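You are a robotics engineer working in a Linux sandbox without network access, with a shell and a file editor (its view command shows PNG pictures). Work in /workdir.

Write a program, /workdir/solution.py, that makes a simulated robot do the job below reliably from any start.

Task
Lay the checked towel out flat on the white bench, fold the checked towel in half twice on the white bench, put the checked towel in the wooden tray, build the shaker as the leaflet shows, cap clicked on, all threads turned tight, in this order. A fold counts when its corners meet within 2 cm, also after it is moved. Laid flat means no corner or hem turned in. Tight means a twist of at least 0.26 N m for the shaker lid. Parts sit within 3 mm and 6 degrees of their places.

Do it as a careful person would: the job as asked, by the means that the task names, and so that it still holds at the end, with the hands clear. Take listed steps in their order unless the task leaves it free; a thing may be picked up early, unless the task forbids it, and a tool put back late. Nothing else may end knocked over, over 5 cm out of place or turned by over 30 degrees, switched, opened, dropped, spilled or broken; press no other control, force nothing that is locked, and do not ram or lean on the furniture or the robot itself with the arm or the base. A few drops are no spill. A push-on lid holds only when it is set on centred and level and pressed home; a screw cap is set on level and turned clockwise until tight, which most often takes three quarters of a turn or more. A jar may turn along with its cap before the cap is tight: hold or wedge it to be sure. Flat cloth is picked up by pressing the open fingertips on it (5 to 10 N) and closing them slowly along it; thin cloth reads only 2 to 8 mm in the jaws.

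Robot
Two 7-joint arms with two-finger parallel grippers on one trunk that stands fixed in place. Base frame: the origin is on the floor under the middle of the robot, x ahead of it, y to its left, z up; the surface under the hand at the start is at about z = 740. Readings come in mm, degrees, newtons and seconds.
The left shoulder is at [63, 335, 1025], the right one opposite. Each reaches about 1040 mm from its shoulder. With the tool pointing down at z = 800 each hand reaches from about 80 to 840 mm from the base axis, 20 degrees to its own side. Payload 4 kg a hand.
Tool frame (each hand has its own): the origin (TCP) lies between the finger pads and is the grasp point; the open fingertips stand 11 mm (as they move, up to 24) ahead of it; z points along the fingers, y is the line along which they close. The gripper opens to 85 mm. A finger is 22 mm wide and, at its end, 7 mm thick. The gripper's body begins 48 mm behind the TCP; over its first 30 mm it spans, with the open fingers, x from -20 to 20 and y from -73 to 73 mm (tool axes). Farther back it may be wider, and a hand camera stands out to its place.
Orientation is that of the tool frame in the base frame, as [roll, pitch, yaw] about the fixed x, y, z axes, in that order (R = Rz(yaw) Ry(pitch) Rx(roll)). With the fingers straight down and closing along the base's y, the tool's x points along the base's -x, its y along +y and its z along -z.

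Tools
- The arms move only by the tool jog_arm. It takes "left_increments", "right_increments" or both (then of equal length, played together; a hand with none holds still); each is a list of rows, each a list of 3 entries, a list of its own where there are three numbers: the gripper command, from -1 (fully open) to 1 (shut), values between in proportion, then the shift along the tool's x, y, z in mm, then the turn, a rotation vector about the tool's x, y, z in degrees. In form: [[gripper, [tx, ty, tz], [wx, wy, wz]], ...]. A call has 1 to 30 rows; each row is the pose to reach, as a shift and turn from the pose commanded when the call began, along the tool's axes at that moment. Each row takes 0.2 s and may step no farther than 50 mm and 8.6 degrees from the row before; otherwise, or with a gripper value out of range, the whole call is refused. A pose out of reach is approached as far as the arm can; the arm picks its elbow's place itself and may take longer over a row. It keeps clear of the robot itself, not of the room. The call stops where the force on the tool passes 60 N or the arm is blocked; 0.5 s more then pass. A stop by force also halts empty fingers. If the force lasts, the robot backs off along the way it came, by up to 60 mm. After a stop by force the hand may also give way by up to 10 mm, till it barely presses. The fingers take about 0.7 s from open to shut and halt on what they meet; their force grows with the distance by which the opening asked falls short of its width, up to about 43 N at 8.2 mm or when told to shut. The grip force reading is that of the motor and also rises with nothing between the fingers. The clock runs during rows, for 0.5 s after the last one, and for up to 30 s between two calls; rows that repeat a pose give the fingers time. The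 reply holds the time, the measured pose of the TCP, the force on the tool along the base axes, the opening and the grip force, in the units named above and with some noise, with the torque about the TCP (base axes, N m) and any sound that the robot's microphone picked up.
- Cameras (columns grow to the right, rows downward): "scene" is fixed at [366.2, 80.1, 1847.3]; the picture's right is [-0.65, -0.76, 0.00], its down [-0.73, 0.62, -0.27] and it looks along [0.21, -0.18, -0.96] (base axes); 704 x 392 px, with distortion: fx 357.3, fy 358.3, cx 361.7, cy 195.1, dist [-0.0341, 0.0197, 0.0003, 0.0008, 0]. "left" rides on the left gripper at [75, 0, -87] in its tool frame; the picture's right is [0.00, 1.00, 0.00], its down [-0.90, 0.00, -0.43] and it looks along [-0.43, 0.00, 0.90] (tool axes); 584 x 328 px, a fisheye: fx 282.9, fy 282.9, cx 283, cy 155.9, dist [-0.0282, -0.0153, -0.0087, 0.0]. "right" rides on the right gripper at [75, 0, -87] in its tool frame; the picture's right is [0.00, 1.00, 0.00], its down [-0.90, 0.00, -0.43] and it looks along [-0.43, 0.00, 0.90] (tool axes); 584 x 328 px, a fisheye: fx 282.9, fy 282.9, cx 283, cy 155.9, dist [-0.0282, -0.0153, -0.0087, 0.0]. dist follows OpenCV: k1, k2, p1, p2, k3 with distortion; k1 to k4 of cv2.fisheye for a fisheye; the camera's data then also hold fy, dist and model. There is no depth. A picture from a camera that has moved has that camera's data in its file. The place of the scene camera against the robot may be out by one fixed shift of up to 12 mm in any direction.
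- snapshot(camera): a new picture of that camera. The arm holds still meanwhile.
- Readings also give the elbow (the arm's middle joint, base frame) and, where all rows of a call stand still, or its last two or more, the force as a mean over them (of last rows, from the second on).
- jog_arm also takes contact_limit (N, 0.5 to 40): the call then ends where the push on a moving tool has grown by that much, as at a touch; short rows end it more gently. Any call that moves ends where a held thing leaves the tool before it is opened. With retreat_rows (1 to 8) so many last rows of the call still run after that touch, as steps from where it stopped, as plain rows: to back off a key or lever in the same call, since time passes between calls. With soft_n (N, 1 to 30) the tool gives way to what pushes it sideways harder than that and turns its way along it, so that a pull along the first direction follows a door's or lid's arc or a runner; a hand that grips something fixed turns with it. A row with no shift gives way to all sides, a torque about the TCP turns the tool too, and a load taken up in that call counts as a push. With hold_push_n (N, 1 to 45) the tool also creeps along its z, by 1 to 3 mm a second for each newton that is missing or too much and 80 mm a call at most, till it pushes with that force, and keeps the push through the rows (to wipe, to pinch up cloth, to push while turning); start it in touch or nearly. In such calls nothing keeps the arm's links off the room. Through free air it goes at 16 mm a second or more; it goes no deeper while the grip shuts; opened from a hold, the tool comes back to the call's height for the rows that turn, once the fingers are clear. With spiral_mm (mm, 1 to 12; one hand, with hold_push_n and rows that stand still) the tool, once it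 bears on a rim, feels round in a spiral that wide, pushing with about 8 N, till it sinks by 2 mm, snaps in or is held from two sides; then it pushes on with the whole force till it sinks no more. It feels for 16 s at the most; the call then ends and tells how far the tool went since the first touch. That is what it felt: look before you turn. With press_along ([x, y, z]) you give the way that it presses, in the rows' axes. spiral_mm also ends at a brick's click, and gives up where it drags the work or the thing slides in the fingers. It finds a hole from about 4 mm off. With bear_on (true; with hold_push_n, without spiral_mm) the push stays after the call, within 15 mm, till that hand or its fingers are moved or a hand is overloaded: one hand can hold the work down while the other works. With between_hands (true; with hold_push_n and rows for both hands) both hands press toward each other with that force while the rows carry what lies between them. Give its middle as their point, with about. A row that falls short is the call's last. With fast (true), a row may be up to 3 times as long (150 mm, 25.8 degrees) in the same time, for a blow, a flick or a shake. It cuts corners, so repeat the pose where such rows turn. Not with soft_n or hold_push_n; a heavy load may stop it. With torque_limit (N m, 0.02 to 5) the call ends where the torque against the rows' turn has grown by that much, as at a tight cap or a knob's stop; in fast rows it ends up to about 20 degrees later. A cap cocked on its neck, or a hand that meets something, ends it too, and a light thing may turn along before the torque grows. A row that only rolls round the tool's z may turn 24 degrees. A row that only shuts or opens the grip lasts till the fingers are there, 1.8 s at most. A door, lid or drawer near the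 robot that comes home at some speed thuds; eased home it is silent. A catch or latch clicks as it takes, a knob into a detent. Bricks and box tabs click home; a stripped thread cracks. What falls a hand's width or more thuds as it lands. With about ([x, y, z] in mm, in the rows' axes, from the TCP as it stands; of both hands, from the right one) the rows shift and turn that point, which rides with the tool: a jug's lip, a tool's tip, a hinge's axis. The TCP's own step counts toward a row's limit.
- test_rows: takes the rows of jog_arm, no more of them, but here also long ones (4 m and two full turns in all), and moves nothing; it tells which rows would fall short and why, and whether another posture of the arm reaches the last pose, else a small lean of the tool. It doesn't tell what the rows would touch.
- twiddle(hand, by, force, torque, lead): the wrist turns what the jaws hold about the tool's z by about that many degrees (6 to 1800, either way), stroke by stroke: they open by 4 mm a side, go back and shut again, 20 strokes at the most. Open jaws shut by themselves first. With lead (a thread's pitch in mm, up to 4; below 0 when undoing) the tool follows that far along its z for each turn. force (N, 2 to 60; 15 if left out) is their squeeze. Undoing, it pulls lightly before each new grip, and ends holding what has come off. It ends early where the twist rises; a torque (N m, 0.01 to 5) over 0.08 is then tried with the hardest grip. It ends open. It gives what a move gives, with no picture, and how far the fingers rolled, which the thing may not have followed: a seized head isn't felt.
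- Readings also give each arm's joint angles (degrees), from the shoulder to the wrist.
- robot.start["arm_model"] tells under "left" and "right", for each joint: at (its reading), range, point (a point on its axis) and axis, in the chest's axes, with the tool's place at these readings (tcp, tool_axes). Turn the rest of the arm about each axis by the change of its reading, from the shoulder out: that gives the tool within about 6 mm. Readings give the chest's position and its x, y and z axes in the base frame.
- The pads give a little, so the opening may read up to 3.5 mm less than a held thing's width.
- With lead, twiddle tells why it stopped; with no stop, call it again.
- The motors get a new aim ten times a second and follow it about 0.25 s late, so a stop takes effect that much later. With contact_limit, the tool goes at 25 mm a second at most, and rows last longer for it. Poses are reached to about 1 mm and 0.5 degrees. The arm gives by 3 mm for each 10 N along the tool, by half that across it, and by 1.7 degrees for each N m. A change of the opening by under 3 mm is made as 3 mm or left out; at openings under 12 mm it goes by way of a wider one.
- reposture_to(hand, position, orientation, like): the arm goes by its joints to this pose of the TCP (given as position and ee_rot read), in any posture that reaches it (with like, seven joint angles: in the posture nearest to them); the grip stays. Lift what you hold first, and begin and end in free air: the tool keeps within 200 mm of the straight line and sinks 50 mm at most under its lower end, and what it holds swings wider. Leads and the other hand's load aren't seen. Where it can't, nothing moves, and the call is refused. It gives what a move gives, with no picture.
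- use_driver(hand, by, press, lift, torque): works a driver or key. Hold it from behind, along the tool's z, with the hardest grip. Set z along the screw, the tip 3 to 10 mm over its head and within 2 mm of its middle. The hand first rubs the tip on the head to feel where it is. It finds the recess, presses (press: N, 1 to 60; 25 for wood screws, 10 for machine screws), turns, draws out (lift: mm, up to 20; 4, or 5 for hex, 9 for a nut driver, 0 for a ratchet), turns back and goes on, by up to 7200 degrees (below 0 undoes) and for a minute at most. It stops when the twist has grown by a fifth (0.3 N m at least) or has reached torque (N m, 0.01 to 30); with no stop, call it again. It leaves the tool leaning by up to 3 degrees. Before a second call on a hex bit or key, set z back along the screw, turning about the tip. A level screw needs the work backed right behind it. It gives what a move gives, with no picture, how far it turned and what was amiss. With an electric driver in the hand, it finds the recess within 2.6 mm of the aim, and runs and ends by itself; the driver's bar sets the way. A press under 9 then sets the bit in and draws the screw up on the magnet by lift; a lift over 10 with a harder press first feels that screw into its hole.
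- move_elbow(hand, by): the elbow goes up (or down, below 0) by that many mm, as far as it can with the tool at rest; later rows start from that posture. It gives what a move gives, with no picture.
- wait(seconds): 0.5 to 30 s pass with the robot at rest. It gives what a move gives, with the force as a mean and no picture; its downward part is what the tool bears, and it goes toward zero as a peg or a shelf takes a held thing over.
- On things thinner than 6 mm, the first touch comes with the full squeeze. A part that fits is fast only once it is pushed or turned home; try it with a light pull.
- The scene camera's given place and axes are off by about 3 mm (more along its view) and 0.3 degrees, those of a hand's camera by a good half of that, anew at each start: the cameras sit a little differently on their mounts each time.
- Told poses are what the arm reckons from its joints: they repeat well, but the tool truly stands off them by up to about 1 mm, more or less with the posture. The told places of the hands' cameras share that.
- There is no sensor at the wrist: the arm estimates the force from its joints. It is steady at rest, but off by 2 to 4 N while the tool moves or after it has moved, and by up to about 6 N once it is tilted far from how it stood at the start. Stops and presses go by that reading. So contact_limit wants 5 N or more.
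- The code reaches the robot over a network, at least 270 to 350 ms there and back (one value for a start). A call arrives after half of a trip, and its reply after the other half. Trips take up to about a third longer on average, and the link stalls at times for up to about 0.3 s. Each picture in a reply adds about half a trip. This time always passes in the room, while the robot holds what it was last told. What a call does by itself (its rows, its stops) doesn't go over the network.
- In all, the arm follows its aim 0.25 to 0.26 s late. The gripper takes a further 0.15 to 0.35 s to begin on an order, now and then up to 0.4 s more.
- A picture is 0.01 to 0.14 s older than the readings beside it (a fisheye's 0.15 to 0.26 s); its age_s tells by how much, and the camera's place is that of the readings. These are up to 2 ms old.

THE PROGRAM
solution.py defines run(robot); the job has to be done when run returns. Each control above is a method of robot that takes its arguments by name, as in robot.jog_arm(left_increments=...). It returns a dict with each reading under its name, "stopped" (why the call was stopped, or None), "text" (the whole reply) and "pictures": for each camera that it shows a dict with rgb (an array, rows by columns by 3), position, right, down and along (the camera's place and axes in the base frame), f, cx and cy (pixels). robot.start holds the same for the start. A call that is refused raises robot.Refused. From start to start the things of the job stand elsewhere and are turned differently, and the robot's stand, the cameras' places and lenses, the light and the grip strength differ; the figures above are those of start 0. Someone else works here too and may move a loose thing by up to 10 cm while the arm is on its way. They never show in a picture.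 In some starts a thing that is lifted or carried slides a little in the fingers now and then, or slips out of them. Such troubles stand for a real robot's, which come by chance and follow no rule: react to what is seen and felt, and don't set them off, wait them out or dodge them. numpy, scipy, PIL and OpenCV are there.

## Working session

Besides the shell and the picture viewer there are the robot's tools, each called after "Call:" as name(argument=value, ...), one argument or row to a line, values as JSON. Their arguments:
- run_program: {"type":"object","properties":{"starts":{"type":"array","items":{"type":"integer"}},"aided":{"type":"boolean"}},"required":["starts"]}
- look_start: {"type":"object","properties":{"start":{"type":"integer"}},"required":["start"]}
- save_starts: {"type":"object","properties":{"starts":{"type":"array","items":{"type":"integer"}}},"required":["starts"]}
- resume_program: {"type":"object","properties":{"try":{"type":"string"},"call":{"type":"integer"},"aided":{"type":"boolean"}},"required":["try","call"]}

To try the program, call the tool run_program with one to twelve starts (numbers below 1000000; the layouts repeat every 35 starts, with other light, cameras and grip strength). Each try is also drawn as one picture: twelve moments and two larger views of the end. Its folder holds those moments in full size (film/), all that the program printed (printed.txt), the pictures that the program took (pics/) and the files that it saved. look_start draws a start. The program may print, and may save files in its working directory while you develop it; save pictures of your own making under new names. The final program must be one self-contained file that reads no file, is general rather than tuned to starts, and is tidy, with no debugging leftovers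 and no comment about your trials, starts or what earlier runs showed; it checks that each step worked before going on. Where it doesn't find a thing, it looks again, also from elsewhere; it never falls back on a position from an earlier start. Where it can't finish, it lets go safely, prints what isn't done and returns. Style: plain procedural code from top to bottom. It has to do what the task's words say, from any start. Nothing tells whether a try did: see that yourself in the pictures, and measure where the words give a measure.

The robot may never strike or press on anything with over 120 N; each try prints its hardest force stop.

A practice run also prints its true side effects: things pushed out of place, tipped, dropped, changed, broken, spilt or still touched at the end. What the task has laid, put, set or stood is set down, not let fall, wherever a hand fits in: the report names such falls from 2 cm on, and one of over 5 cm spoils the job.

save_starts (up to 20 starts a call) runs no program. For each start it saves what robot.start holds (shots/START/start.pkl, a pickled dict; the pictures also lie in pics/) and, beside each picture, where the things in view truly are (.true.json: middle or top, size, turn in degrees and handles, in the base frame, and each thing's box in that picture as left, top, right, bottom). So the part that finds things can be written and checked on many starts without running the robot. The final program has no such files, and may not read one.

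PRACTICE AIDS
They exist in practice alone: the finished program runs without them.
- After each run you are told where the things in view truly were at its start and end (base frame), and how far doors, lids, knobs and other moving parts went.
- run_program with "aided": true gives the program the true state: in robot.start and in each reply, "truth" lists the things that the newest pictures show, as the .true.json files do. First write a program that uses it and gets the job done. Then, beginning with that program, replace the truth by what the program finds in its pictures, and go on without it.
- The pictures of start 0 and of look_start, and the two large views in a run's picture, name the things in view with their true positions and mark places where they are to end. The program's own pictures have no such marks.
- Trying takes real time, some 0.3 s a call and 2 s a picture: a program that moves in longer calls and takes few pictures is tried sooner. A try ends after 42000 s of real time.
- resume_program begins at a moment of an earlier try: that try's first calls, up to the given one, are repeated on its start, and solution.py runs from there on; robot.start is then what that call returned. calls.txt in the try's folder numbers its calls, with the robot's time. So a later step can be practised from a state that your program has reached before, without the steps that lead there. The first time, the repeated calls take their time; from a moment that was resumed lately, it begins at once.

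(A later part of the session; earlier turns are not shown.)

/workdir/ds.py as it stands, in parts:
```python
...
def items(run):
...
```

```bash
cd /workdir && cat mock.py ds.py sm2.py mont.py lib0.py which.py && sed -n '/^def tru/,/^SHOULDER/p' solution.py | head -80
```

```text
import sys,os,pickle,numpy as np,importlib.util,traceback
sys.path.insert(0,'/workdir')
from scipy.spatial.transform import Rotation as Rot
from lib0 import loadpic,truth
import ov
class Refused(Exception): pass
def balls(p,r,g):
    out=[(p+r@[0,0,z],rad) for z,rad in((10,10+g/4),(-20,14+g/4),(-55,30+g/4),(-90,42),(-140,45),(-200,45),(-260,48),(-310,55))]
    return out+[(p+r@[75,0,-95],28)]
def clear(a,b): return min(np.linalg.norm(p-q)-r-s for p,r in a for q,s in b)
class Mock:
    Refused=Refused
    def __init__(s,start,m):
        s.m=m;s.start=pickle.load(open(f'/workdir/shots/{start}/start.pkl','rb'));s.r={k:v for k,v in s.start.items() if k not in('pictures','arm_model')}
        s.r['text']='';s.r['stopped']=None;s.start['truth']=s.r['truth']=list(truth(start).values());s.pics={};b=truth(start)['white bench']['top'];s.r['truth'].append(dict(name='shaker leaflet',centre=[b[0]+190,b[1]-300,850],yaw=-90))
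    def ik(s,h):
        p=np.array(s.r[h+'_position']);r=Rot.from_euler('xyz',s.r[h+'_ee_rot'],degrees=True).as_matrix()
        q,c=s.m.posture(h,p,r)
        if c>3: print('  reach?',h,np.round(p),round(c,1),np.round(q),traceback.extract_stack()[-4].name,traceback.extract_stack()[-5].name)
        s.r[h+'_joint angles']=list(q);s.r[h+'_elbow']=list(s.m.forward(h,q)[2][3])
    def out(s): return dict(s.r)
    def jog_arm(s,left_increments=None,right_increments=None,**kw):
        if left_increments and right_increments: assert len(left_increments)==len(right_increments)
        cur={h:(np.array(s.r[h+'_position']),Rot.from_euler('xyz',s.r[h+'_ee_rot'],degrees=True)) for h in('left','right')};best=999
        for k in range(len(left_increments or right_increments)):
            B=[]
            for h,rows in(('left',left_increments),('right',right_increments)):
                p,r=cur[h];g=s.r[h+'_finger_gap']
                if rows: p,r,g=p+r.apply(rows[k][1]),r*Rot.from_rotvec(rows[k][2],degrees=True),(1-rows[k][0])*42.5
                B.append(balls(p,r.as_matrix(),g))
            best=min(best,clear(*B))
        if best<25: print('  CLOSE',round(best),[f.name+str(f.lineno) for f in traceback.extract_stack()[-6:-1]])
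        for h,rows in(('left',left_increments),('right',right_increments)):
            if not rows: continue
            assert len(rows)<=30
            p=np.array(s.r[h+'_position']);r=Rot.from_euler('xyz',s.r[h+'_ee_rot'],degrees=True)
            t0,w0=np.zeros(3),Rot.identity()
            for g,t,w in rows:
                W=Rot.from_rotvec(w,degrees=True);d=(w0.inv()*W).as_rotvec(degrees=True)
                k=3 if kw.get('fast') else 1
                if np.linalg.norm(t-t0)>50*k or np.linalg.norm(d)>(24 if np.hypot(*d[:2])<1e-3 else 8.6*k): print('  REFUSED',h,np.linalg.norm(t-t0),d,[f.name+str(f.lineno) for f in traceback.extract_stack()[-5:-1]])
                t0,w0=np.array(t),W
            s.r[h+'_position']=list(p+r.apply(t0));s.r[h+'_ee_rot']=list((r*w0).as_euler('xyz',degrees=True))
            s.r[h+'_finger_gap']=max(4.0,(1-g)*42.5);s.r[h+'_finger_force']=30;s.ik(h)
        s.r['t']+=0.2*len(left_increments or right_increments)+0.9
        return s.out()
    def reposture_to(s,hand,position,orientation,like=None):
        if like is not None: s.r['t']+=1+np.abs(np.array(like)-s.r[hand+'_joint angles']).max()/20;s.r[hand+'_joint angles']=like
        s.r[hand+'_position']=position;s.r[hand+'_ee_rot']=orientation;s.ik(hand);return s.out()
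    def move_elbow(s,**k): return s.out()
    def wait(s,**k): return s.out()
    def twiddle(s,**k): return s.out()
    def snapshot(s,camera): s.r['t']+=0.6;return dict(pictures={camera:s.pics.get(camera) or s.start['pictures'][camera]},truth=s.r['truth'])
if __name__=='__main__':
    run=os.path.abspath(sys.argv[1]);st=int(run.split('start')[-1])
    os.chdir('/tmp/w');sp=importlib.util.spec_from_file_location('m','/workdir/solution.py');m=importlib.util.module_from_spec(sp);sp.loader.exec_module(m)
    R=Mock(st,m);T=[t for t in ov.tws(run) if t[0] in('start','l1','flat','f1')];P=dict(zip([t[0] for t in T],zip(T,ov.pairs(run))))
    look=m.look
    def lk(c,tag,z=1000):
        if tag in P:
            t,(a,b)=P[tag];R.pics=dict(left=loadpic(a),right=loadpic(b))
            for q in R.r['truth']:
                if q['name']=='checked towel': q['own_corners']=t[2].astype(float);q['lies_open']=t[3]
        return look(c,tag,z)
    m.look=lk
    if len(sys.argv)>2: m.which=lambda r:int(sys.argv[2])
    m.init(R);m.main(R);print('ok t',round(R.r['t']))
import sys,glob,re,json,os,numpy as np,cv2
sys.path.insert(0,'/workdir')
from lib0 import loadpic,truth
from mont import mont
def items(run):
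    fs=sorted(glob.glob(run+'/pics/*.png'))[3:];k=0;gap={'l':85,'r':85};out=[]
    for l in open(run+'/log.txt'):
        m=re.match(r'\d+ t \S+ w\d+ (\w) .* gap (\S+)',l)
        if m: gap[m[1]]=float(m[2])
        if ' snap ' in l or re.match(r'\s+(TW|AT) ',l):
            if k>=len(fs): break
            f=fs[k];k+=1;d=dict(f=f,gap=gap.get(f.split('_')[-1][0],85),run=run,s=int(run.split('start')[-1]),name=None,tag=None)
            m=re.match(r'\s+AT \d+ (.*) (\[.*?\]) (\S+) (\S+) (\[.*?\]) (\S+)',l)
            if m: d.update(name=m[1],c=np.array(json.loads(m[2])),tilt=float(m[3]),yaw=float(m[4]),ft=json.loads(m[5]),seen=m[6]=='True')
            m=re.match(r'\s+TW (.*) (\d+) (\[\[.*\]\]) (\S+) (\S+)',l)
            if m: d.update(tag=m[1],T=np.array(json.loads(m[3])),open=float(m[4]))
            out.append(d)
    return out
def pic(d):
    p=loadpic(d['f']);p['gap']=d['gap'];return p
def pair(run,tag):
    I=items(run);k=[i for i,d in enumerate(I) if d['tag']==tag]
    return ([pic(I[k[0]-1]),pic(I[k[0]])],I[k[0]]) if k else (None,None)
import sys,re,json,numpy as np,itertools
for run in sys.argv[1:]:
    print('==',run[-9:],end=' ')
    for l in open(run+'/log.txt'):
        m=re.match(r'\s+TW (.*) (\d+) (\[\[.*\]\]) (\S+) (\S+)',l)
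        if m:
            T=np.array(json.loads(m[3]));d=lambda i,j,n=2:','.join('%d'%v for v in(T[i]-T[j])[:n])
            if m[1]=='flat': print('flat',m[4],*['%d'%np.linalg.norm(T[i]-T[j]) for i,j in((0,1),(3,2),(0,3),(1,2))],end='; ')
            elif m[1] in('f1',): print('f1 AD',d(0,3),'BC',d(1,2),end='')
            elif m[1] in('c shut',): print('\n  ',m[1],'AD',d(0,3,3),'z',T[0][2],'AB',d(0,1),'BC',d(1,2),end='')
            elif m[1] in('f2 laid','f2 open','f2 far free','f2 pinned','f2','t pinned','t pinched','t laid','stowed'): print('\n  ',m[1],'A-C',d(0,2,3),'D-C',d(3,2,3),'B-C',d(1,2),'max %d'%max(np.linalg.norm(a-b) for a,b in itertools.combinations(T,2)),end='')
        elif 'NIP scoop' in l or 'NIP corner' in l: print(' [',*l.split()[1:3],']',end='')
        elif re.search('>> (base|RL seen|inx|span)',l): print(' ',l.split()[1],*[round(float(x)) for x in re.findall(r'-?\d+\.\d*',l)],end='')
        elif re.search('stopped|meet|Refus|Error',l): print('\n    !!',l.strip()[-90:],end='')
    print()
import sys,cv2,numpy as np
def mont(files,out,cols=2,scale=1.0,labels=None):
    ims=[cv2.imread(f) if isinstance(f,str) else f for f in files]
    ims=[cv2.resize(i,None,fx=scale,fy=scale,interpolation=cv2.INTER_CUBIC if scale>1 else cv2.INTER_AREA) for i in ims]
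    h=max(i.shape[0] for i in ims);w=max(i.shape[1] for i in ims)
    rows=(len(ims)+cols-1)//cols
    M=np.zeros((rows*h,cols*w,3),np.uint8)
    for k,i in enumerate(ims):
        r,c=divmod(k,cols);M[r*h:r*h+i.shape[0],c*w:c*w+i.shape[1]]=i
        if labels: cv2.putText(M,str(labels[k]),(c*w+4,r*h+16),0,0.5,(0,255,255),1)
    cv2.imwrite(out,M)
if __name__=='__main__':
    out=sys.argv[1];cols=int(sys.argv[2]);sc=float(sys.argv[3]);fs=sys.argv[4:]
    mont(fs,out,cols,sc,[f[-32:] for f in fs])
import numpy as np,cv2,json,pickle
def project(p,X):
    X=np.asarray(X,float);d=X-np.asarray(p['position'])
    x=d@np.asarray(p['right']);y=d@np.asarray(p['down']);z=d@np.asarray(p['along'])
    k=p['dist']
    if p['model']=='fisheye':
        r=np.hypot(x,y)+1e-9;t=np.arctan2(r,z);td=t*(1+k[0]*t**2+k[1]*t**4+k[2]*t**6+k[3]*t**8)
        td=np.where(t>1.35,9,td)
        u=td*x/r;v=td*y/r
    else:
        a=x/z;b=y/z;r2=a*a+b*b;s=1+k[0]*r2+k[1]*r2**2+k[4]*r2**3
        u=a*s+2*k[2]*a*b+k[3]*(r2+2*a*a);v=b*s+k[2]*(r2+2*b*b)+2*k[3]*a*b
    return np.stack([p['cx']+p['f']*u,p['cy']+p['fy']*v],-1)
def ortho(p,x0,x1,y0,y1,z,s=1.0):
    xs=np.arange(x1,x0,-s);ys=np.arange(y1,y0,-s)
    X,Y=np.meshgrid(xs,ys,indexing='ij')
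    uv=project(p,np.stack([X,Y,np.full_like(X,z)],-1)).astype(np.float32)
    return cv2.remap(p['rgb'],uv[...,0],uv[...,1],cv2.INTER_CUBIC)
def loadpic(f):
    p=json.load(open(f[:-4]+'.json'));p['rgb']=cv2.imread(f)[...,::-1].copy()
    for k in('position','right','down','along'):p[k]=np.array(p[k])
    return p
def truth(s):
    T={}
    for c in ('left','right','scene'):
        for t in json.load(open(f'/workdir/shots/{s}/pics/000_{c}.true.json'))['things']: T[t['name']]=t
    return T
TAB={3: [458.6, 39.6, 439.6, -319.6, 286.5, -81.1, 1806.8, 365.5, -319.3, 1221.8, 383.4, 38.1, 1241.5], 83: [452.1, 84.0, 455.4, -297.4, 276.9, 184.7, 1847.9, 379.1, -298.2, 1189.0, 376.2, 85.9, 1196.6], 106: [452.9, 77.6, 396.0, -234.2, 401.2, -282.0, 1819.9, 321.4, -233.2, 1191.2, 379.0, 76.0, 1210.0], 23: [459.9, 0.7, 427.7, -458.0, 380.5, -225.5, 1843.3, 351.8, -458.7, 1227.4, 384.1, 1.9, 1228.3], 33: [374.1, 32.1, 455.4, -431.2, 213.6, 121.2, 2143.4, 380.6, -430.3, 1199.7, 299.7, 31.1, 1131.9], 8: [372.3, 54.1, 473.4, -378.0, 274.5, 5.9, 1838.5, 399.0, -378.7, 1167.7, 295.7, 53.9, 1224.8], 5: [455.3, 66.7, 416.2, -349.8, 248.1, -9.9, 1777.4, 340.4, -350.3, 1195.5, 379.5, 68.1, 1146.1], 17: [457.9, -32.6, 458.7, -464.8, 223.7, 702.2, 1211.0, 384.8, -464.9, 1206.0, 382.5, -34.4, 1240.3], 26: [459.3, 19.1, 448.1, -307.7, 381.7, -55.7, 1829.1, 373.5, -307.0, 1158.5, 384.3, 17.6, 1241.3], 27: [436.9, 143.4, 460.0, -289.3, 149.7, -3.6, 2157.5, 384.2, -290.8, 1149.1, 360.7, 145.1, 1204.2], 21: [456.7, 48.9, 469.9, -414.9, 211.0, 153.1, 2140.1, 395.6, -416.1, 1130.8, 379.9, 48.6, 1241.2], 71: [454.7, 69.6, 497.6, -381.9, 525.5, -814.3, 1468.2, 423.3, -382.0, 1166.8, 378.0, 68.5, 1138.6], 9: [542.5, -32.1, 411.7, -355.3, 339.1, -903.2, 1418.5, 336.3, -355.7, 1235.2, 466.5, -30.8, 1166.9],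 48: [540.6, 58.3, 440.6, -319.0, 283.2, -32.7, 1882.2, 364.5, -318.4, 1207.6, 466.3, 59.0, 1170.5], 2: [454.6, 67.7, 392.2, -376.8, 400.7, 54.4, 1824.1, 317.6, -375.9, 1223.9, 380.7, 66.5, 1169.4], 11: [458.8, -29.2, 431.4, -455.2, 193.7, -16.9, 1804.3, 355.4, -454.6, 1139.1, 385.5, -27.9, 1241.2], 25: [457.2, 54.5, 375.3, -266.1, 392.9, -8.4, 1838.5, 299.3, -266.0, 1212.6, 382.8, 55.7, 1241.1], 13: [449.1, 102.0, 402.3, -365.6, 257.3, 27.5, 1871.4, 326.6, -366.5, 1231.6, 372.7, 103.5, 1164.5], 6: [371.1, 60.4, 380.6, -258.3, 313.2, -68.9, 1855.9, 304.8, -259.1, 1203.2, 295.4, 62.3, 1238.7], 14: [448.7, 101.7, 384.8, -251.4, 112.4, 3.1, 2161.6, 310.6, -252.6, 1233.5, 372.2, 100.8, 1168.9], 19: [539.4, 65.8, 403.3, -422.3, 295.2, -149.4, 1825.4, 327.2, -422.2, 1182.4, 465.3, 67.6, 1166.4], 29: [434.0, 151.6, 474.8, -264.4, 130.1, -592.7, 1975.2, 400.6, -263.3, 1148.7, 359.9, 150.3, 1225.0], 223: [538.5, 73.3, 387.7, -247.7, 17.6, 97.9, 2151.6, 313.2, -248.3, 1198.9, 461.8, 72.0, 1151.2], 30: [452.0, 81.3, 440.1, -319.2, 55.9, 25.2, 2162.0, 364.1, -318.5, 1196.4, 378.8, 82.4, 1205.0], 72: [457.4, 45.9, 408.8, -358.3, 229.6, -491.0, 2117.8, 333.7, -357.4, 1200.6, 383.4, 45.9, 1237.4], 142: [541.1, 51.0, 454.0, -467.7, 265.8, -58.4, 1801.9, 379.3, -468.8, 1193.3, 464.0, 50.8, 1183.5], 24: [538.7, 71.8, 429.7, -333.5, 231.4, -6.6, 1827.2, 354.6, -332.0, 1221.3, 465.3, 70.4, 1173.4], 36: [449.3, 98.1, 460.0, -289.4, 315.0, 9.0, 1821.5, 384.6, -290.2, 1152.8, 372.8, 99.4, 1140.1], 118: [541.7, 38.2, 439.0, -320.0, 265.7, -74.7, 1877.9, 365.1, -319.5, 1139.5, 467.1, 36.5, 1187.1], 188: [448.4, 99.7, 457.6, -293.6, 286.2, 78.3, 1872.9, 381.9, -292.6, 1157.6, 374.4, 100.7, 1205.3], 7: [539.9, 61.0, 442.4, -316.3, 347.7, -41.8, 1821.9, 368.1, -315.6, 1207.0, 465.4, 59.5, 1171.8],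 0: [456.6, 58.6, 462.7, -285.5, 366.2, 80.1, 1847.3, 386.7, -284.8, 1170.0, 382.4, 59.3, 1228.1], 141: [453.7, 73.3, 452.7, -299.7, 350.8, -16.2, 1834.1, 376.8, -299.6, 1158.3, 379.6, 74.7, 1141.8], 31: [459.7, 22.2, 440.3, -318.6, 314.2, 556.4, 1552.8, 365.1, -317.5, 1163.8, 386.1, 20.8, 1241.0], 22: [369.5, 65.9, 482.6, -398.0, 323.6, -80.4, 1822.6, 406.5, -399.1, 1164.2, 293.6, 67.4, 1223.5], 20: [459.1, -22.4, 459.7, -378.3, 169.2, 650.5, 1416.7, 384.6, -377.5, 1174.2, 385.5, -23.1, 1241.1], 10: [580.1, 34.1, 421.6, -343.3, 222.6, -36.4, 1844.9, 347.2, -342.6, 1199.5, 505.7, 32.5, 1143.9], 18: [441.3, 132.3, 472.4, -331.3, 163.4, 168.3, 2168.0, 396.6, -330.9, 1172.9, 367.2, 133.1, 1201.7], 15: [541.8, 42.8, 454.8, -297.4, 252.1, -809.5, 1960.2, 378.6, -298.2, 1190.2, 466.2, 44.5, 1178.7], 32: [444.9, 116.5, 486.5, -312.5, 408.6, -35.3, 1854.2, 411.7, -314.0, 1152.3, 367.8, 116.7, 1151.6], 37: [460.3, -10.5, 475.7, -524.6, 326.7, -237.5, 1825.0, 400.7, -523.3, 1146.7, 386.9, -11.3, 1241.0], 12: [445.0, 115.5, 463.6, -283.4, 237.3, 9.6, 1801.9, 388.7, -284.6, 1176.2, 368.3, 115.8, 1162.9], 107: [538.3, 73.5, 415.8, -350.2, 383.3, 618.1, 1398.0, 341.4, -349.9, 1192.0, 463.1, 72.3, 1151.7], 16: [460.3, 0.5, 430.2, -456.0, 299.2, -91.5, 1840.2, 355.3, -457.0, 1203.4, 383.5, 0.3, 1240.8], 4: [455.9, 58.0, 463.6, -282.9, 199.4, 32.2, 1803.9, 389.6, -283.1, 1186.6, 380.7, 56.5, 1241.2], 1: [360.8, 107.8, 459.0, -291.3, 373.5, -20.6, 1840.6, 384.5, -290.7, 1189.9, 285.7, 106.3, 1235.7], 28: [458.7, 33.1, 433.2, -327.5, 257.4, 607.1, 1425.0, 357.5, -328.6, 1198.6, 382.7, 34.8, 1239.0], 34: [438.4, 138.8, 481.0, -252.3, 325.9, 41.8, 1820.7, 405.4, -253.4, 1147.4, 361.8, 140.2, 1133.4], 153: [540.7, 56.0, 447.0, -309.6, 276.4, 52.1, 1873.9, 370.9, -309.0, 1209.9, 466.4, 57.0, 1181.0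]}
def which(robot):
    st=robot.start
    v=np.array(st['left_position'][:2]+st['right_position'][:2]+list(st['pictures']['scene']['position'])+list(st['pictures']['right']['position'])+list(st['pictures']['left']['position']))
    return min(TAB,key=lambda s:np.linalg.norm(np.array(TAB[s])-v))
def tru(name,reply=None):
    for t in (reply or S['last']).get('truth',[]):
        if t['name']==name: return t
def tw(tag='',cam=None):
    r=S['last']
    if cam:
        S['n']+=1;r=S['shot']=S['robot'].snapshot(camera=cam)
    t=tru('checked towel',r)
    if t: log('   TW',tag,S['n'],[[int(a) for a in c] for c in t['own_corners']],t['lies_open'],t['top_z'])
    return np.array(t['own_corners']) if t else None
def unit(v):
    v=np.array(v,float);return v/np.linalg.norm(v)
def yaw_for(axis,near):
    y=math.degrees(math.atan2(axis[1],axis[0]))+90
    return (y-near+90)%180-90+near
def mirror(p,a,b):
    u=unit(b-a);d=p-a;return a+2*(d@u)*u-d
def tru(name,reply=None):
    for t in (reply or S['last']).get('truth',[]):
        if t['name']==name: return t
def tw(tag='',cam=None):
    r=S['last']
    if cam:
        S['n']+=1;r=S['shot']=S['robot'].snapshot(camera=cam)
    t=tru('checked towel',r)
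    if t: log('   TW',tag,S['n'],[[int(a) for a in c] for c in t['own_corners']],t['lies_open'],t['top_z'])
    return np.array(t['own_corners']) if t else None
def unit(v):
    v=np.array(v,float);return v/np.linalg.norm(v)
def yaw_for(axis,near):
    y=math.degrees(math.atan2(axis[1],axis[0]))+90
    return (y-near+90)%180-90+near
def mirror(p,a,b):
    u=unit(b-a);d=p-a;return a+2*(d@u)*u-d
PITCH = 39.0


def project(pic, points):
    d = np.asarray(points, float) - pic["position"]
    x, y, z = d @ np.array(pic["right"]), d @ np.array(pic["down"]), d @ np.array(pic["along"])
    r = np.hypot(x, y) + 1e-9
    t = np.arctan2(r, z)
    k = pic["dist"]
    if pic["model"] == "fisheye":
        bent = t * (1 + k[0] * t ** 2 + k[1] * t ** 4 + k[2] * t ** 6 + k[3] * t ** 8)
    else:
        a = np.tan(np.minimum(t, 1.2))
        bent = a * (1 + k[0] * a ** 2 + k[1] * a ** 4 + k[4] * a ** 6)
    bent = np.where(t > 1.05, 99, bent)
    return np.stack([pic["cx"] + pic["f"] * bent * x / r, pic["cy"] + pic["fy"] * bent * y / r], -1)


def sample(pic, points, image=None):
    uv = project(pic, points).astype(np.float32)
    image = pic["rgb"] if image is None else image
    flat = uv.reshape(-1, uv.shape[-2] if uv.ndim > 1 else 1, 2)
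    out = cv2.remap(image.astype(np.float32), flat[..., 0], flat[..., 1], cv2.INTER_LINEAR, borderValue=(math.nan,) * 3)
    return out.reshape(uv.shape[:-1] + image.shape[2:])


def grid(centre, half, z, step):
    a = np.arange(-half, half + step / 2, step)
    x, y = np.meshgrid(centre[0] + a, centre[1] + a, indexing="ij")
    return np.stack([x, y, np.full_like(x, z)], -1)


def dark_checks(pic, z):
    points = grid(np.array(pic["position"]) + 60 * np.array(pic["along"]), 330, z, 2.0)
    grey = sample(pic, points).mean(-1)
    seen = np.isfinite(grey)
    grey = cv2.GaussianBlur(np.where(seen, grey, 0), (0, 0), 1.3)
    lows = (grey <= cv2.erode(grey, np.ones((9, 9)))) & (cv2.erode(seen.astype(np.uint8), np.ones((11, 11))) > 0)
    lows[:12] = lows[-12:] = lows[:, :12] = lows[:, -12:] = False
    turn = np.arange(24) * math.pi / 12
    found = []
    for i, j in np.argwhere(lows):
        ring = grey[np.round(i + 8 * np.cos(turn)).astype(int), np.round(j + 8 * np.sin(turn)).astype(int)]
        if grey[i, j] < 0.62 * np.median(ring) and np.percentile(ring, 20) > 1.35 * grey[i, j]:
            weight = np.maximum(0.6 * grey[i, j] + 0.4 * np.percentile(ring, 20) - grey[i - 4:i + 5, j - 4:j + 5], 0)
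            found.append(np.tensordot(weight, points[i - 4:i + 5, j - 4:j + 5, :2]) / weight.sum())
    return found


def lattice(pics, z):
    dots = []
    for pic in pics:
        for p in dark_checks(pic, z):
            twin = [k for k, q in enumerate(dots) if np.linalg.norm(p - q) < 12]
            if twin:
                dots[twin[0]] = (dots[twin[0]] + p) / 2
            else:
                dots.append(p)
    dots = np.array(dots).reshape(-1, 2)
    best, tried = {}, set()
    for seed in range(len(dots)):
        d = dots - dots[seed]
        d = d[abs(np.linalg.norm(d, axis=1) - PITCH) < 5]
```

```bash
cd /workdir && ls runs | tail -40 | tr '\n' ' ' && python3 sm2.py runs/029_* | cut -c1-260 && python3 -c "
import pickle
s=pickle.load(open('shots/0/start.pkl','rb'))
print(s.keys()); print({k:(v if k!='rgb' else v.shape) for k,v in s['pictures']['left'].items()})
"
```

```text
026_start2 026_start20 026_start24 026_start27 026_start7 026_start9 027_start13 027_start16 027_start18 027_start21 027_start29 027_start3 027_start30 027_start34 027_start4 027_start8 028_start0 028_start1 028_start11 028_start12 028_start14 028_start16 028_start17 028_start20 028_start22 028_start24 028_start27 028_start9 029_start0 029_start1 029_start11 029_start12 029_start14 029_start16 029_start17 029_start20 029_start22 029_start24 029_start27 029_start9 == 29_start0 flat 1.0 307 315 454 431; f1 AD 3,8 BC -3,8 [ corner 2.7 ]
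   c shut AD 6,2,1 z 767 AB -15,287 BC 0,7  inx 21  RL -17 9 [ scoop 2.1 ]  span 184 181 16 -4  base 2 -1 4 0 229 -18
   f2 laid A-C 1,40,32 D-C -5,42,27 B-C 0,7 max 51
   f2 open A-C 6,26,9 D-C -6,25,2 B-C 0,7 max 28
   f2 pinned A-C 6,26,1 D-C -6,25,-1 B-C 0,7 max 26
   f2 far free A-C 6,26,1 D-C -6,25,-1 B-C 0,7 max 26
   f2 A-C 6,27,7 D-C -6,25,1 B-C 0,7 max 28
   t pinned A-C 6,27,7 D-C -6,25,1 B-C 0,6 max 28 [ corner 4.4 ]
   t pinched A-C 6,29,7 D-C -5,26,1 B-C 0,6 max 30
   t laid A-C 0,40,5 D-C -11,31,-1 B-C 0,3 max 40
   stowed A-C -1,40,6 D-C -11,31,0 B-C 0,3 max 40
== 29_start1 flat 0.96 302 315 446 430; f1 AD -1,10 BC -4,9 [ corner 2.8 ]
   c shut AD 10,-14,-26 z 740 AB -26,274 BC 0,6  inx 17  RL -26 16 [ scoop 0.0 ] [ scoop 2.1 ]  span 206 201 13 -5  base 10 -1 2 1 229 -4
   f2 laid A-C -2,55,5 D-C -13,38,27 B-C -2,2 max 55
   f2 open A-C -8,39,18 D-C -16,18,1 B-C -2,2 max 43
   f2 pinned A-C -5,31,17 D-C -14,18,5 B-C -2,2 max 35
   f2 far free A-C -4,31,17 D-C -14,18,5 B-C -2,2 max 35
   f2 A-C -8,35,18 D-C -15,18,0 B-C -1,2 max 40
   t pinned A-C -9,35,18 D-C -16,18,0 B-C -2,2 max 40 [ corner 3.5 ]
   t pinched A-C -11,36,17 D-C -15,19,0 B-C -1,2 max 41
   t laid A-C 2,54,8 D-C -3,40,-7 B-C 1,-2 max 56
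   stowed A-C 1,56,11 D-C -3,41,-4 B-C 2,-2 max 59
== 9_start11 flat 1.0 309 314 437 455; f1 AD 0,13 BC -2,10 [ corner 2.5 ]
   c shut AD 4,2,-3 z 726 AB -34,284 BC -2,11  inx 32  RL -41 12 [ scoop 0.0 ] [ scoop 0.0 ] [ scoop 0.0 ]  span 200 198 3 33  base 7 39 9 -60
   f2 laid A-C 5,79,108 D-C -13,68,108 B-C 8,12 max 133
    !! m can: row 14 (row 14: the arm would meet the other arm; short by 14.0 mm and 0.0 degrees)
   f2 open A-C -9,86,105 D-C -19,69,103 B-C 5,13 max 136
    !!  arm can: row 5 (row 5: the arm would meet the other arm; short by 7.0 mm and 4.0 degrees)
    !! e arm was blocked (upper arm on the other arm); the commanded pose is now the measured one
    !! arm can: row 2 (row 2: the arm would meet the other arm; short by 11.0 mm and 0.0 degrees)
   f2 A-C -13,82,97 D-C -14,74,91 B-C 5,13 max 127
   t pinned A-C -13,82,97 D-C -14,74,91 B-C 5,13 max 127 [ corner 2.0 ]
   t pinched A-C -13,77,97 D-C -14,73,92 B-C 8,13 max 124
   t laid A-C 64,102,23 D-C 54,106,23 B-C -8,7 max 122
   stowed A-C 63,100,23 D-C 54,105,23 B-C -8,7 max 120
== 9_start12 flat 0.95 298 312 421 409; f1 AD -1,5 BC -1,5 [ corner 2.3 ]
   c shut AD 4,0,-2 z 770 AB -15,289 BC 3,1  inx 15  RL -13 9 [ scoop 0.0 ] [ scoop 7.2 ]  span 189 2 2 -1  base 4 36 -3 -37
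   f2 laid A-C 18,28,105 D-C 13,27,103 B-C 8,7 max 110
   f2 far free A-C 22,29,105 D-C 18,28,103 B-C 9,6 max 111
   f2 open A-C -1,22,87 D-C 4,16,83 B-C 1,5 max 89
   f2 A-C -1,22,87 D-C 4,16,83 B-C 1,5 max 89
   t pinned A-C -2,23,86 D-C 4,16,82 B-C 2,5 max 89 [ corner 2.3 ]
   t pinched A-C -14,30,70 D-C -7,22,72 B-C 1,5 max 77
   t laid A-C 41,82,41 D-C 52,74,49 B-C 3,1 max 102
   stowed A-C 41,84,42 D-C 52,75,50 B-C 3,1 max 104
== 9_start14 flat 1.0 309 315 453 449; f1 AD 0,9 BC -2,10 [ corner 2.8 ]
   c shut AD 3,2,1 z 768 AB -6,283 BC 0,8  inx 10  RL -13 13 [ scoop 2.4 ]  span 191 185 9 -2  base 21 16 5 -3 228 -26
   f2 laid A-C 0,31,33 D-C -3,33,29 B-C -1,3 max 45
   f2 far free A-C -2,31,32 D-C -4,33,28 B-C -1,3 max 44
   f2 open A-C -9,17,2 D-C -10,20,1 B-C -2,3 max 22
    !!  can: row 2 (row 2: the arm would meet the robot's body; short by 35.0 mm and 0.0 degrees)
   f2 A-C -10,16,2 D-C -10,19,1 B-C -2,3 max 21
   t pinned A-C -12,14,2 D-C -10,19,0 B-C -2,3 max 21 [ corner 4.4 ]
   t pinched A-C -12,18,3 D-C -10,19,1 B-C -1,3 max 21
   t laid A-C -18,35,2 D-C -13,16,2 B-C -3,1 max 39
   stowed A-C -18,34,2 D-C -13,15,2 B-C -3,0 max 38
== 9_start16 flat 0.99 290 315 452 444; f1 AD 1,6 BC -1,10 [ corner 14.1 ]
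   c shut AD 2,3,-22 z 753 AB -12,285 BC -2,10  inx 16  RL -9 12 [ scoop 30.7 ]  span 188 183 15 -2  base 18 109
   f2 laid A-C -13,-123,238 D-C -16,-143,244 B-C 13,2 max 283
   f2 open A-C 33,2,300 D-C 30,-20,304 B-C -4,6 max 306
   f2 A-C -78,158,4 D-C -47,161,0 B-C 91,46 max 202
   t pinned A-C -78,158,4 D-C -47,161,0 B-C 91,46 max 202 [ corner 0.0 ]
   t pinched A-C -78,158,4 D-C -47,161,0 B-C 91,46 max 202
    !! raise RuntimeError("lost")
    !! RuntimeError: lost
== 9_start17 flat 1.0 300 317 452 435; f1 AD 1,9 BC -4,12 [ corner 2.7 ]
   c shut AD 3,2,1 z 774 AB -23,288 BC 0,7  inx 7  RL 4 7 [ scoop 2.1 ]  span 201 198 23 -7  base 1 11 2 -1 230 -25
   f2 laid A-C 5,24,32 D-C 3,26,28 B-C 1,6 max 40
    !! rm can: row 13 (row 13: the arm would meet the other arm; short by 3.0 mm and 0.0 degrees)
   f2 open A-C 10,9,7 D-C 2,7,1 B-C 1,5 max 15
    !! arm can: row 8 (row 8: the arm would meet the other arm; short by 20.0 mm and 0.0 degrees)
    !! m can: row 1 (row 1: the arm would meet the robot's body; short by 0.0 mm and 0.0 degrees)
    !! arm can: row 1 (row 1: the arm would meet the other arm; short by 18.0 mm and 7.0 degrees)
    !! arm can: row 3 (row 3: the arm would meet the other arm; short by 19.0 mm and 0.0 degrees)
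    !! arm can: row 1 (row 1: the arm would meet the other arm; short by 29.0 mm and 0.0 degrees)
    !! arm can: row 1 (row 1: the arm would meet the other arm; short by 32.0 mm and 7.0 degrees)
   f2 A-C 10,9,7 D-C 2,7,1 B-C 1,5 max 15
   t pinned A-C 10,9,8 D-C 2,7,1 B-C 1,5 max 15 [ corner 4.5 ]
   t pinched A-C 7,19,8 D-C 2,11,1 B-C 1,5 max 21
   t laid A-C -7,42,6 D-C -8,33,-1 B-C 0,3 max 43
   stowed A-C -7,41,6 D-C -8,32,-1 B-C 1,2 max 42
== 9_start20 flat 0.99 311 314 449 427; f1 AD -1,10 BC -3,8 [ corner 3.2 ]
   c shut AD 3,2,2 z 775 AB -9,291 BC 0,6  inx 7  RL -7 10 [ scoop 2.0 ]  span 195 192 20 -8  base 10 7 2 1 230 -17
   f2 laid A-C 4,29,30 D-C 4,30,26 B-C 0,5 max 41
   f2 far free A-C 2,29,31 D-C 2,31,26 B-C 0,5 max 42
    !! rm can: row 13 (row 13: the arm would meet the other arm; short by 3.0 mm and 0.0 degrees)
   f2 open A-C 2,9,2 D-C 1,12,2 B-C 0,5 max 12
    !! arm can: row 1 (row 1: the arm would meet the other arm; short by 19.0 mm and 7.0 degrees)
    !! arm can: row 3 (row 3: the arm would meet the other arm; short by 24.0 mm and 0.0 degrees)
   f2 A-C 0,11,1 D-C -1,14,0 B-C 1,6 max 14
   t pinned A-C 0,11,1 D-C -1,14,0 B-C 1,6 max 14 [ corner 12.5 ]
   t pinched A-C -1,12,1 D-C -2,14,0 B-C 0,5 max 14
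   t laid A-C -1,15,2 D-C -3,11,0 B-C 1,3 max 15
   stowed A-C -1,16,2 D-C -4,11,0 B-C 1,3 max 16
== 9_start22 flat 0.91 314 315 385 385; f1 AD -28,17 BC -79,15 [ corner 2.4 ]
   c shut AD -8,14,-47 z 719 AB 8,305 BC -70,8  inx -7  RL -19 12 [ scoop 2.4 ]  span 178 175 19 -7  base 60 -11 -77 20 143 2
   f2 laid A-C -3,39,29 D-C 19,23,30 B-C -86,36 max 108
   f2 open A-C -37,12,3 D-C 27,1,1 B-C -85,34 max 116
   f2 pinned A-C -36,8,3 D-C 26,1,1 B-C -86,34 max 116
   f2 far free A-C -36,8,4 D-C 26,1,2 B-C -86,34 max 116
    !! ): the arm was blocked (hand on the other arm); the commanded pose is now the measured one
    !! e from after the stop) (hand on the other arm); the commanded pose is now the measured one
    !! e from after the stop) (hand on the other arm); the commanded pose is now the measured one
   f2 A-C -39,13,3 D-C 27,1,1 B-C -85,37 max 117
    !!  arm can: row 4 (row 4: the arm would meet the other arm; short by 9.0 mm and 2.0 degrees)
    !! m can: row 1 (row 1: the arm would meet the robot's body; short by 0.0 mm and 0.0 degrees)
   t pinned A-C -39,13,3 D-C 27,1,1 B-C -85,37 max 117
    !! ): the arm was blocked (hand on the other arm); the commanded pose is now the measured one
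    !! e from after the stop) (hand on the other arm); the commanded pose is now the measured one
    !! e from after the stop) (hand on the other arm); the commanded pose is now the measured one [ corner 0.0 ]
   t pinched A-C -39,13,3 D-C 27,1,1 B-C -85,37 max 117
    !! ): the arm was blocked (hand on the other arm); the commanded pose is now the measured one
    !! e from after the stop) (hand on the other arm); the commanded pose is now the measured one
   t laid A-C -39,13,3 D-C 27,1,1 B-C -85,37 max 117
   stowed A-C -39,13,3 D-C 27,1,1 B-C -85,37 max 117
== 9_start24 flat 1.0 307 315 451 441; f1 AD 6,5 BC -2,7 [ corner 2.8 ]
   c shut AD 7,-12,-26 z 753 AB 3,269 BC 0,7  inx 5  RL -18 13
    !!  10 (right hand): the held thing left the tool; the commanded pose is now the measured one
    !! w 2 (right hand): the held thing left the tool; the commanded pose is now the measured one [ scoop 1.7 ]  span 188 181 26 -4  base -20 12 6 -2 228 -35
   f2 laid A-C 15,42,24 D-C 6,26,45 B-C -1,6 max 52
   f2 open A-C -1,21,18 D-C -1,7,0 B-C -1,6 max 27
   f2 pinned A-C 2,15,2 D-C 0,7,0 B-C -1,6 max 15
   f2 far free A-C 2,15,2 D-C 0,7,0 B-C -1,6 max 15
   f2 A-C -5,15,9 D-C 0,7,0 B-C -1,6 max 18
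   t pinned A-C -7,15,7 D-C -1,7,0 B-C -1,6 max 17 [ corner 14.3 ]
   t pinched A-C -11,18,6 D-C -1,7,0 B-C -1,6 max 21
   t laid A-C -10,22,9 D-C -1,4,1 B-C -5,2 max 25
   stowed A-C -10,21,9 D-C -1,4,1 B-C -5,2 max 24
== 9_start27 flat 1.0 298 316 456 447; f1 AD 0,5 BC -2,9 [ corner 12.8 ]
   c shut AD 9,0,-5 z 774 AB -36,285 BC 3,5  inx 8  RL -15 8 [ scoop 2.9 ]  span 188 182 39 -5  base -3 0 2 3 228 -21
   f2 laid A-C 17,16,32 D-C 3,16,31 B-C 4,4 max 39
   f2 far free A-C 17,16,32 D-C 3,16,31 B-C 4,4 max 39
   f2 open A-C 2,6,5 D-C -2,2,0 B-C 4,4 max 8
   f2 A-C 1,6,2 D-C -2,2,0 B-C 4,4 max 7
   t pinned A-C 1,7,2 D-C -2,2,0 B-C 4,4 max 7 [ corner 3.2 ]
   t pinched A-C -2,15,2 D-C -3,7,1 B-C 4,3 max 15
   t laid A-C -9,32,0 D-C -8,25,-3 B-C 1,-1 max 34
   stowed A-C -9,30,-1 D-C -8,25,-2 B-C 1,0 max 31
== 29_start9 flat 0.98 310 312 429 449; f1 AD -1,6 BC -1,6 [ corner 3.1 ]
   c shut AD 9,-17,-29 z 749 AB -6,265 BC 0,9  inx 17  RL -33 19 [ scoop 0.0 ] [ scoop 0.0 ] [ scoop 0.0 ]  span 199 197 4 30  base 10 64 13 -60
   f2 laid A-C -6,21,110 D-C -15,4,136 B-C 2,8 max 138
   f2 open A-C -31,26,139 D-C -31,8,127 B-C 2,10 max 144
   f2 pinned A-C -3,23,125 D-C -6,14,104 B-C 10,21 max 134
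   f2 far free A-C -3,23,125 D-C -6,14,104 B-C 8,21 max 134
   f2 A-C -32,15,132 D-C -29,8,116 B-C 0,11 max 136
   t pinned A-C -29,21,140 D-C -27,9,125 B-C 0,11 max 144 [ corner 2.7 ]
   t pinched A-C -28,11,124 D-C -25,12,115 B-C -1,9 max 127
   t laid A-C 83,126,24 D-C 91,109,34 B-C -5,1 max 154
   stowed A-C 83,126,24 D-C 91,110,34 B-C -5,1 max 154
dict_keys(['stopped', 'text', 't', 'left_position', 'left_ee_rot', 'left_force', 'left_moment', 'left_finger_gap', 'left_finger_force', 'left_joint angles', 'left_elbow', 'right_position', 'right_ee_rot', 'right_force', 'right_moment', 'right_finger_gap', 'right_finger_force', 'right_joint angles', 'right_elbow', 'chest position', 'chest axes', 'pictures', 'arm_model'])
{'position': array([ 382.4,   59.3, 1228.1]), 'right': array([-1.2e-03,  1.0e+00, -6.0e-04]), 'down': array([0.9023, 0.0014, 0.4311]), 'along': array([ 4.311e-01, -1.000e-04, -9.023e-01]), 'f': 282.9, 'cx': 283.0, 'cy': 155.9, 'fy': 282.9, 'dist': array([-0.0282, -0.0153, -0.0087,  0.    ]), 'model': 'fisheye', 'age_s': 0.218, 'rgb': (328, 584, 3)}
```

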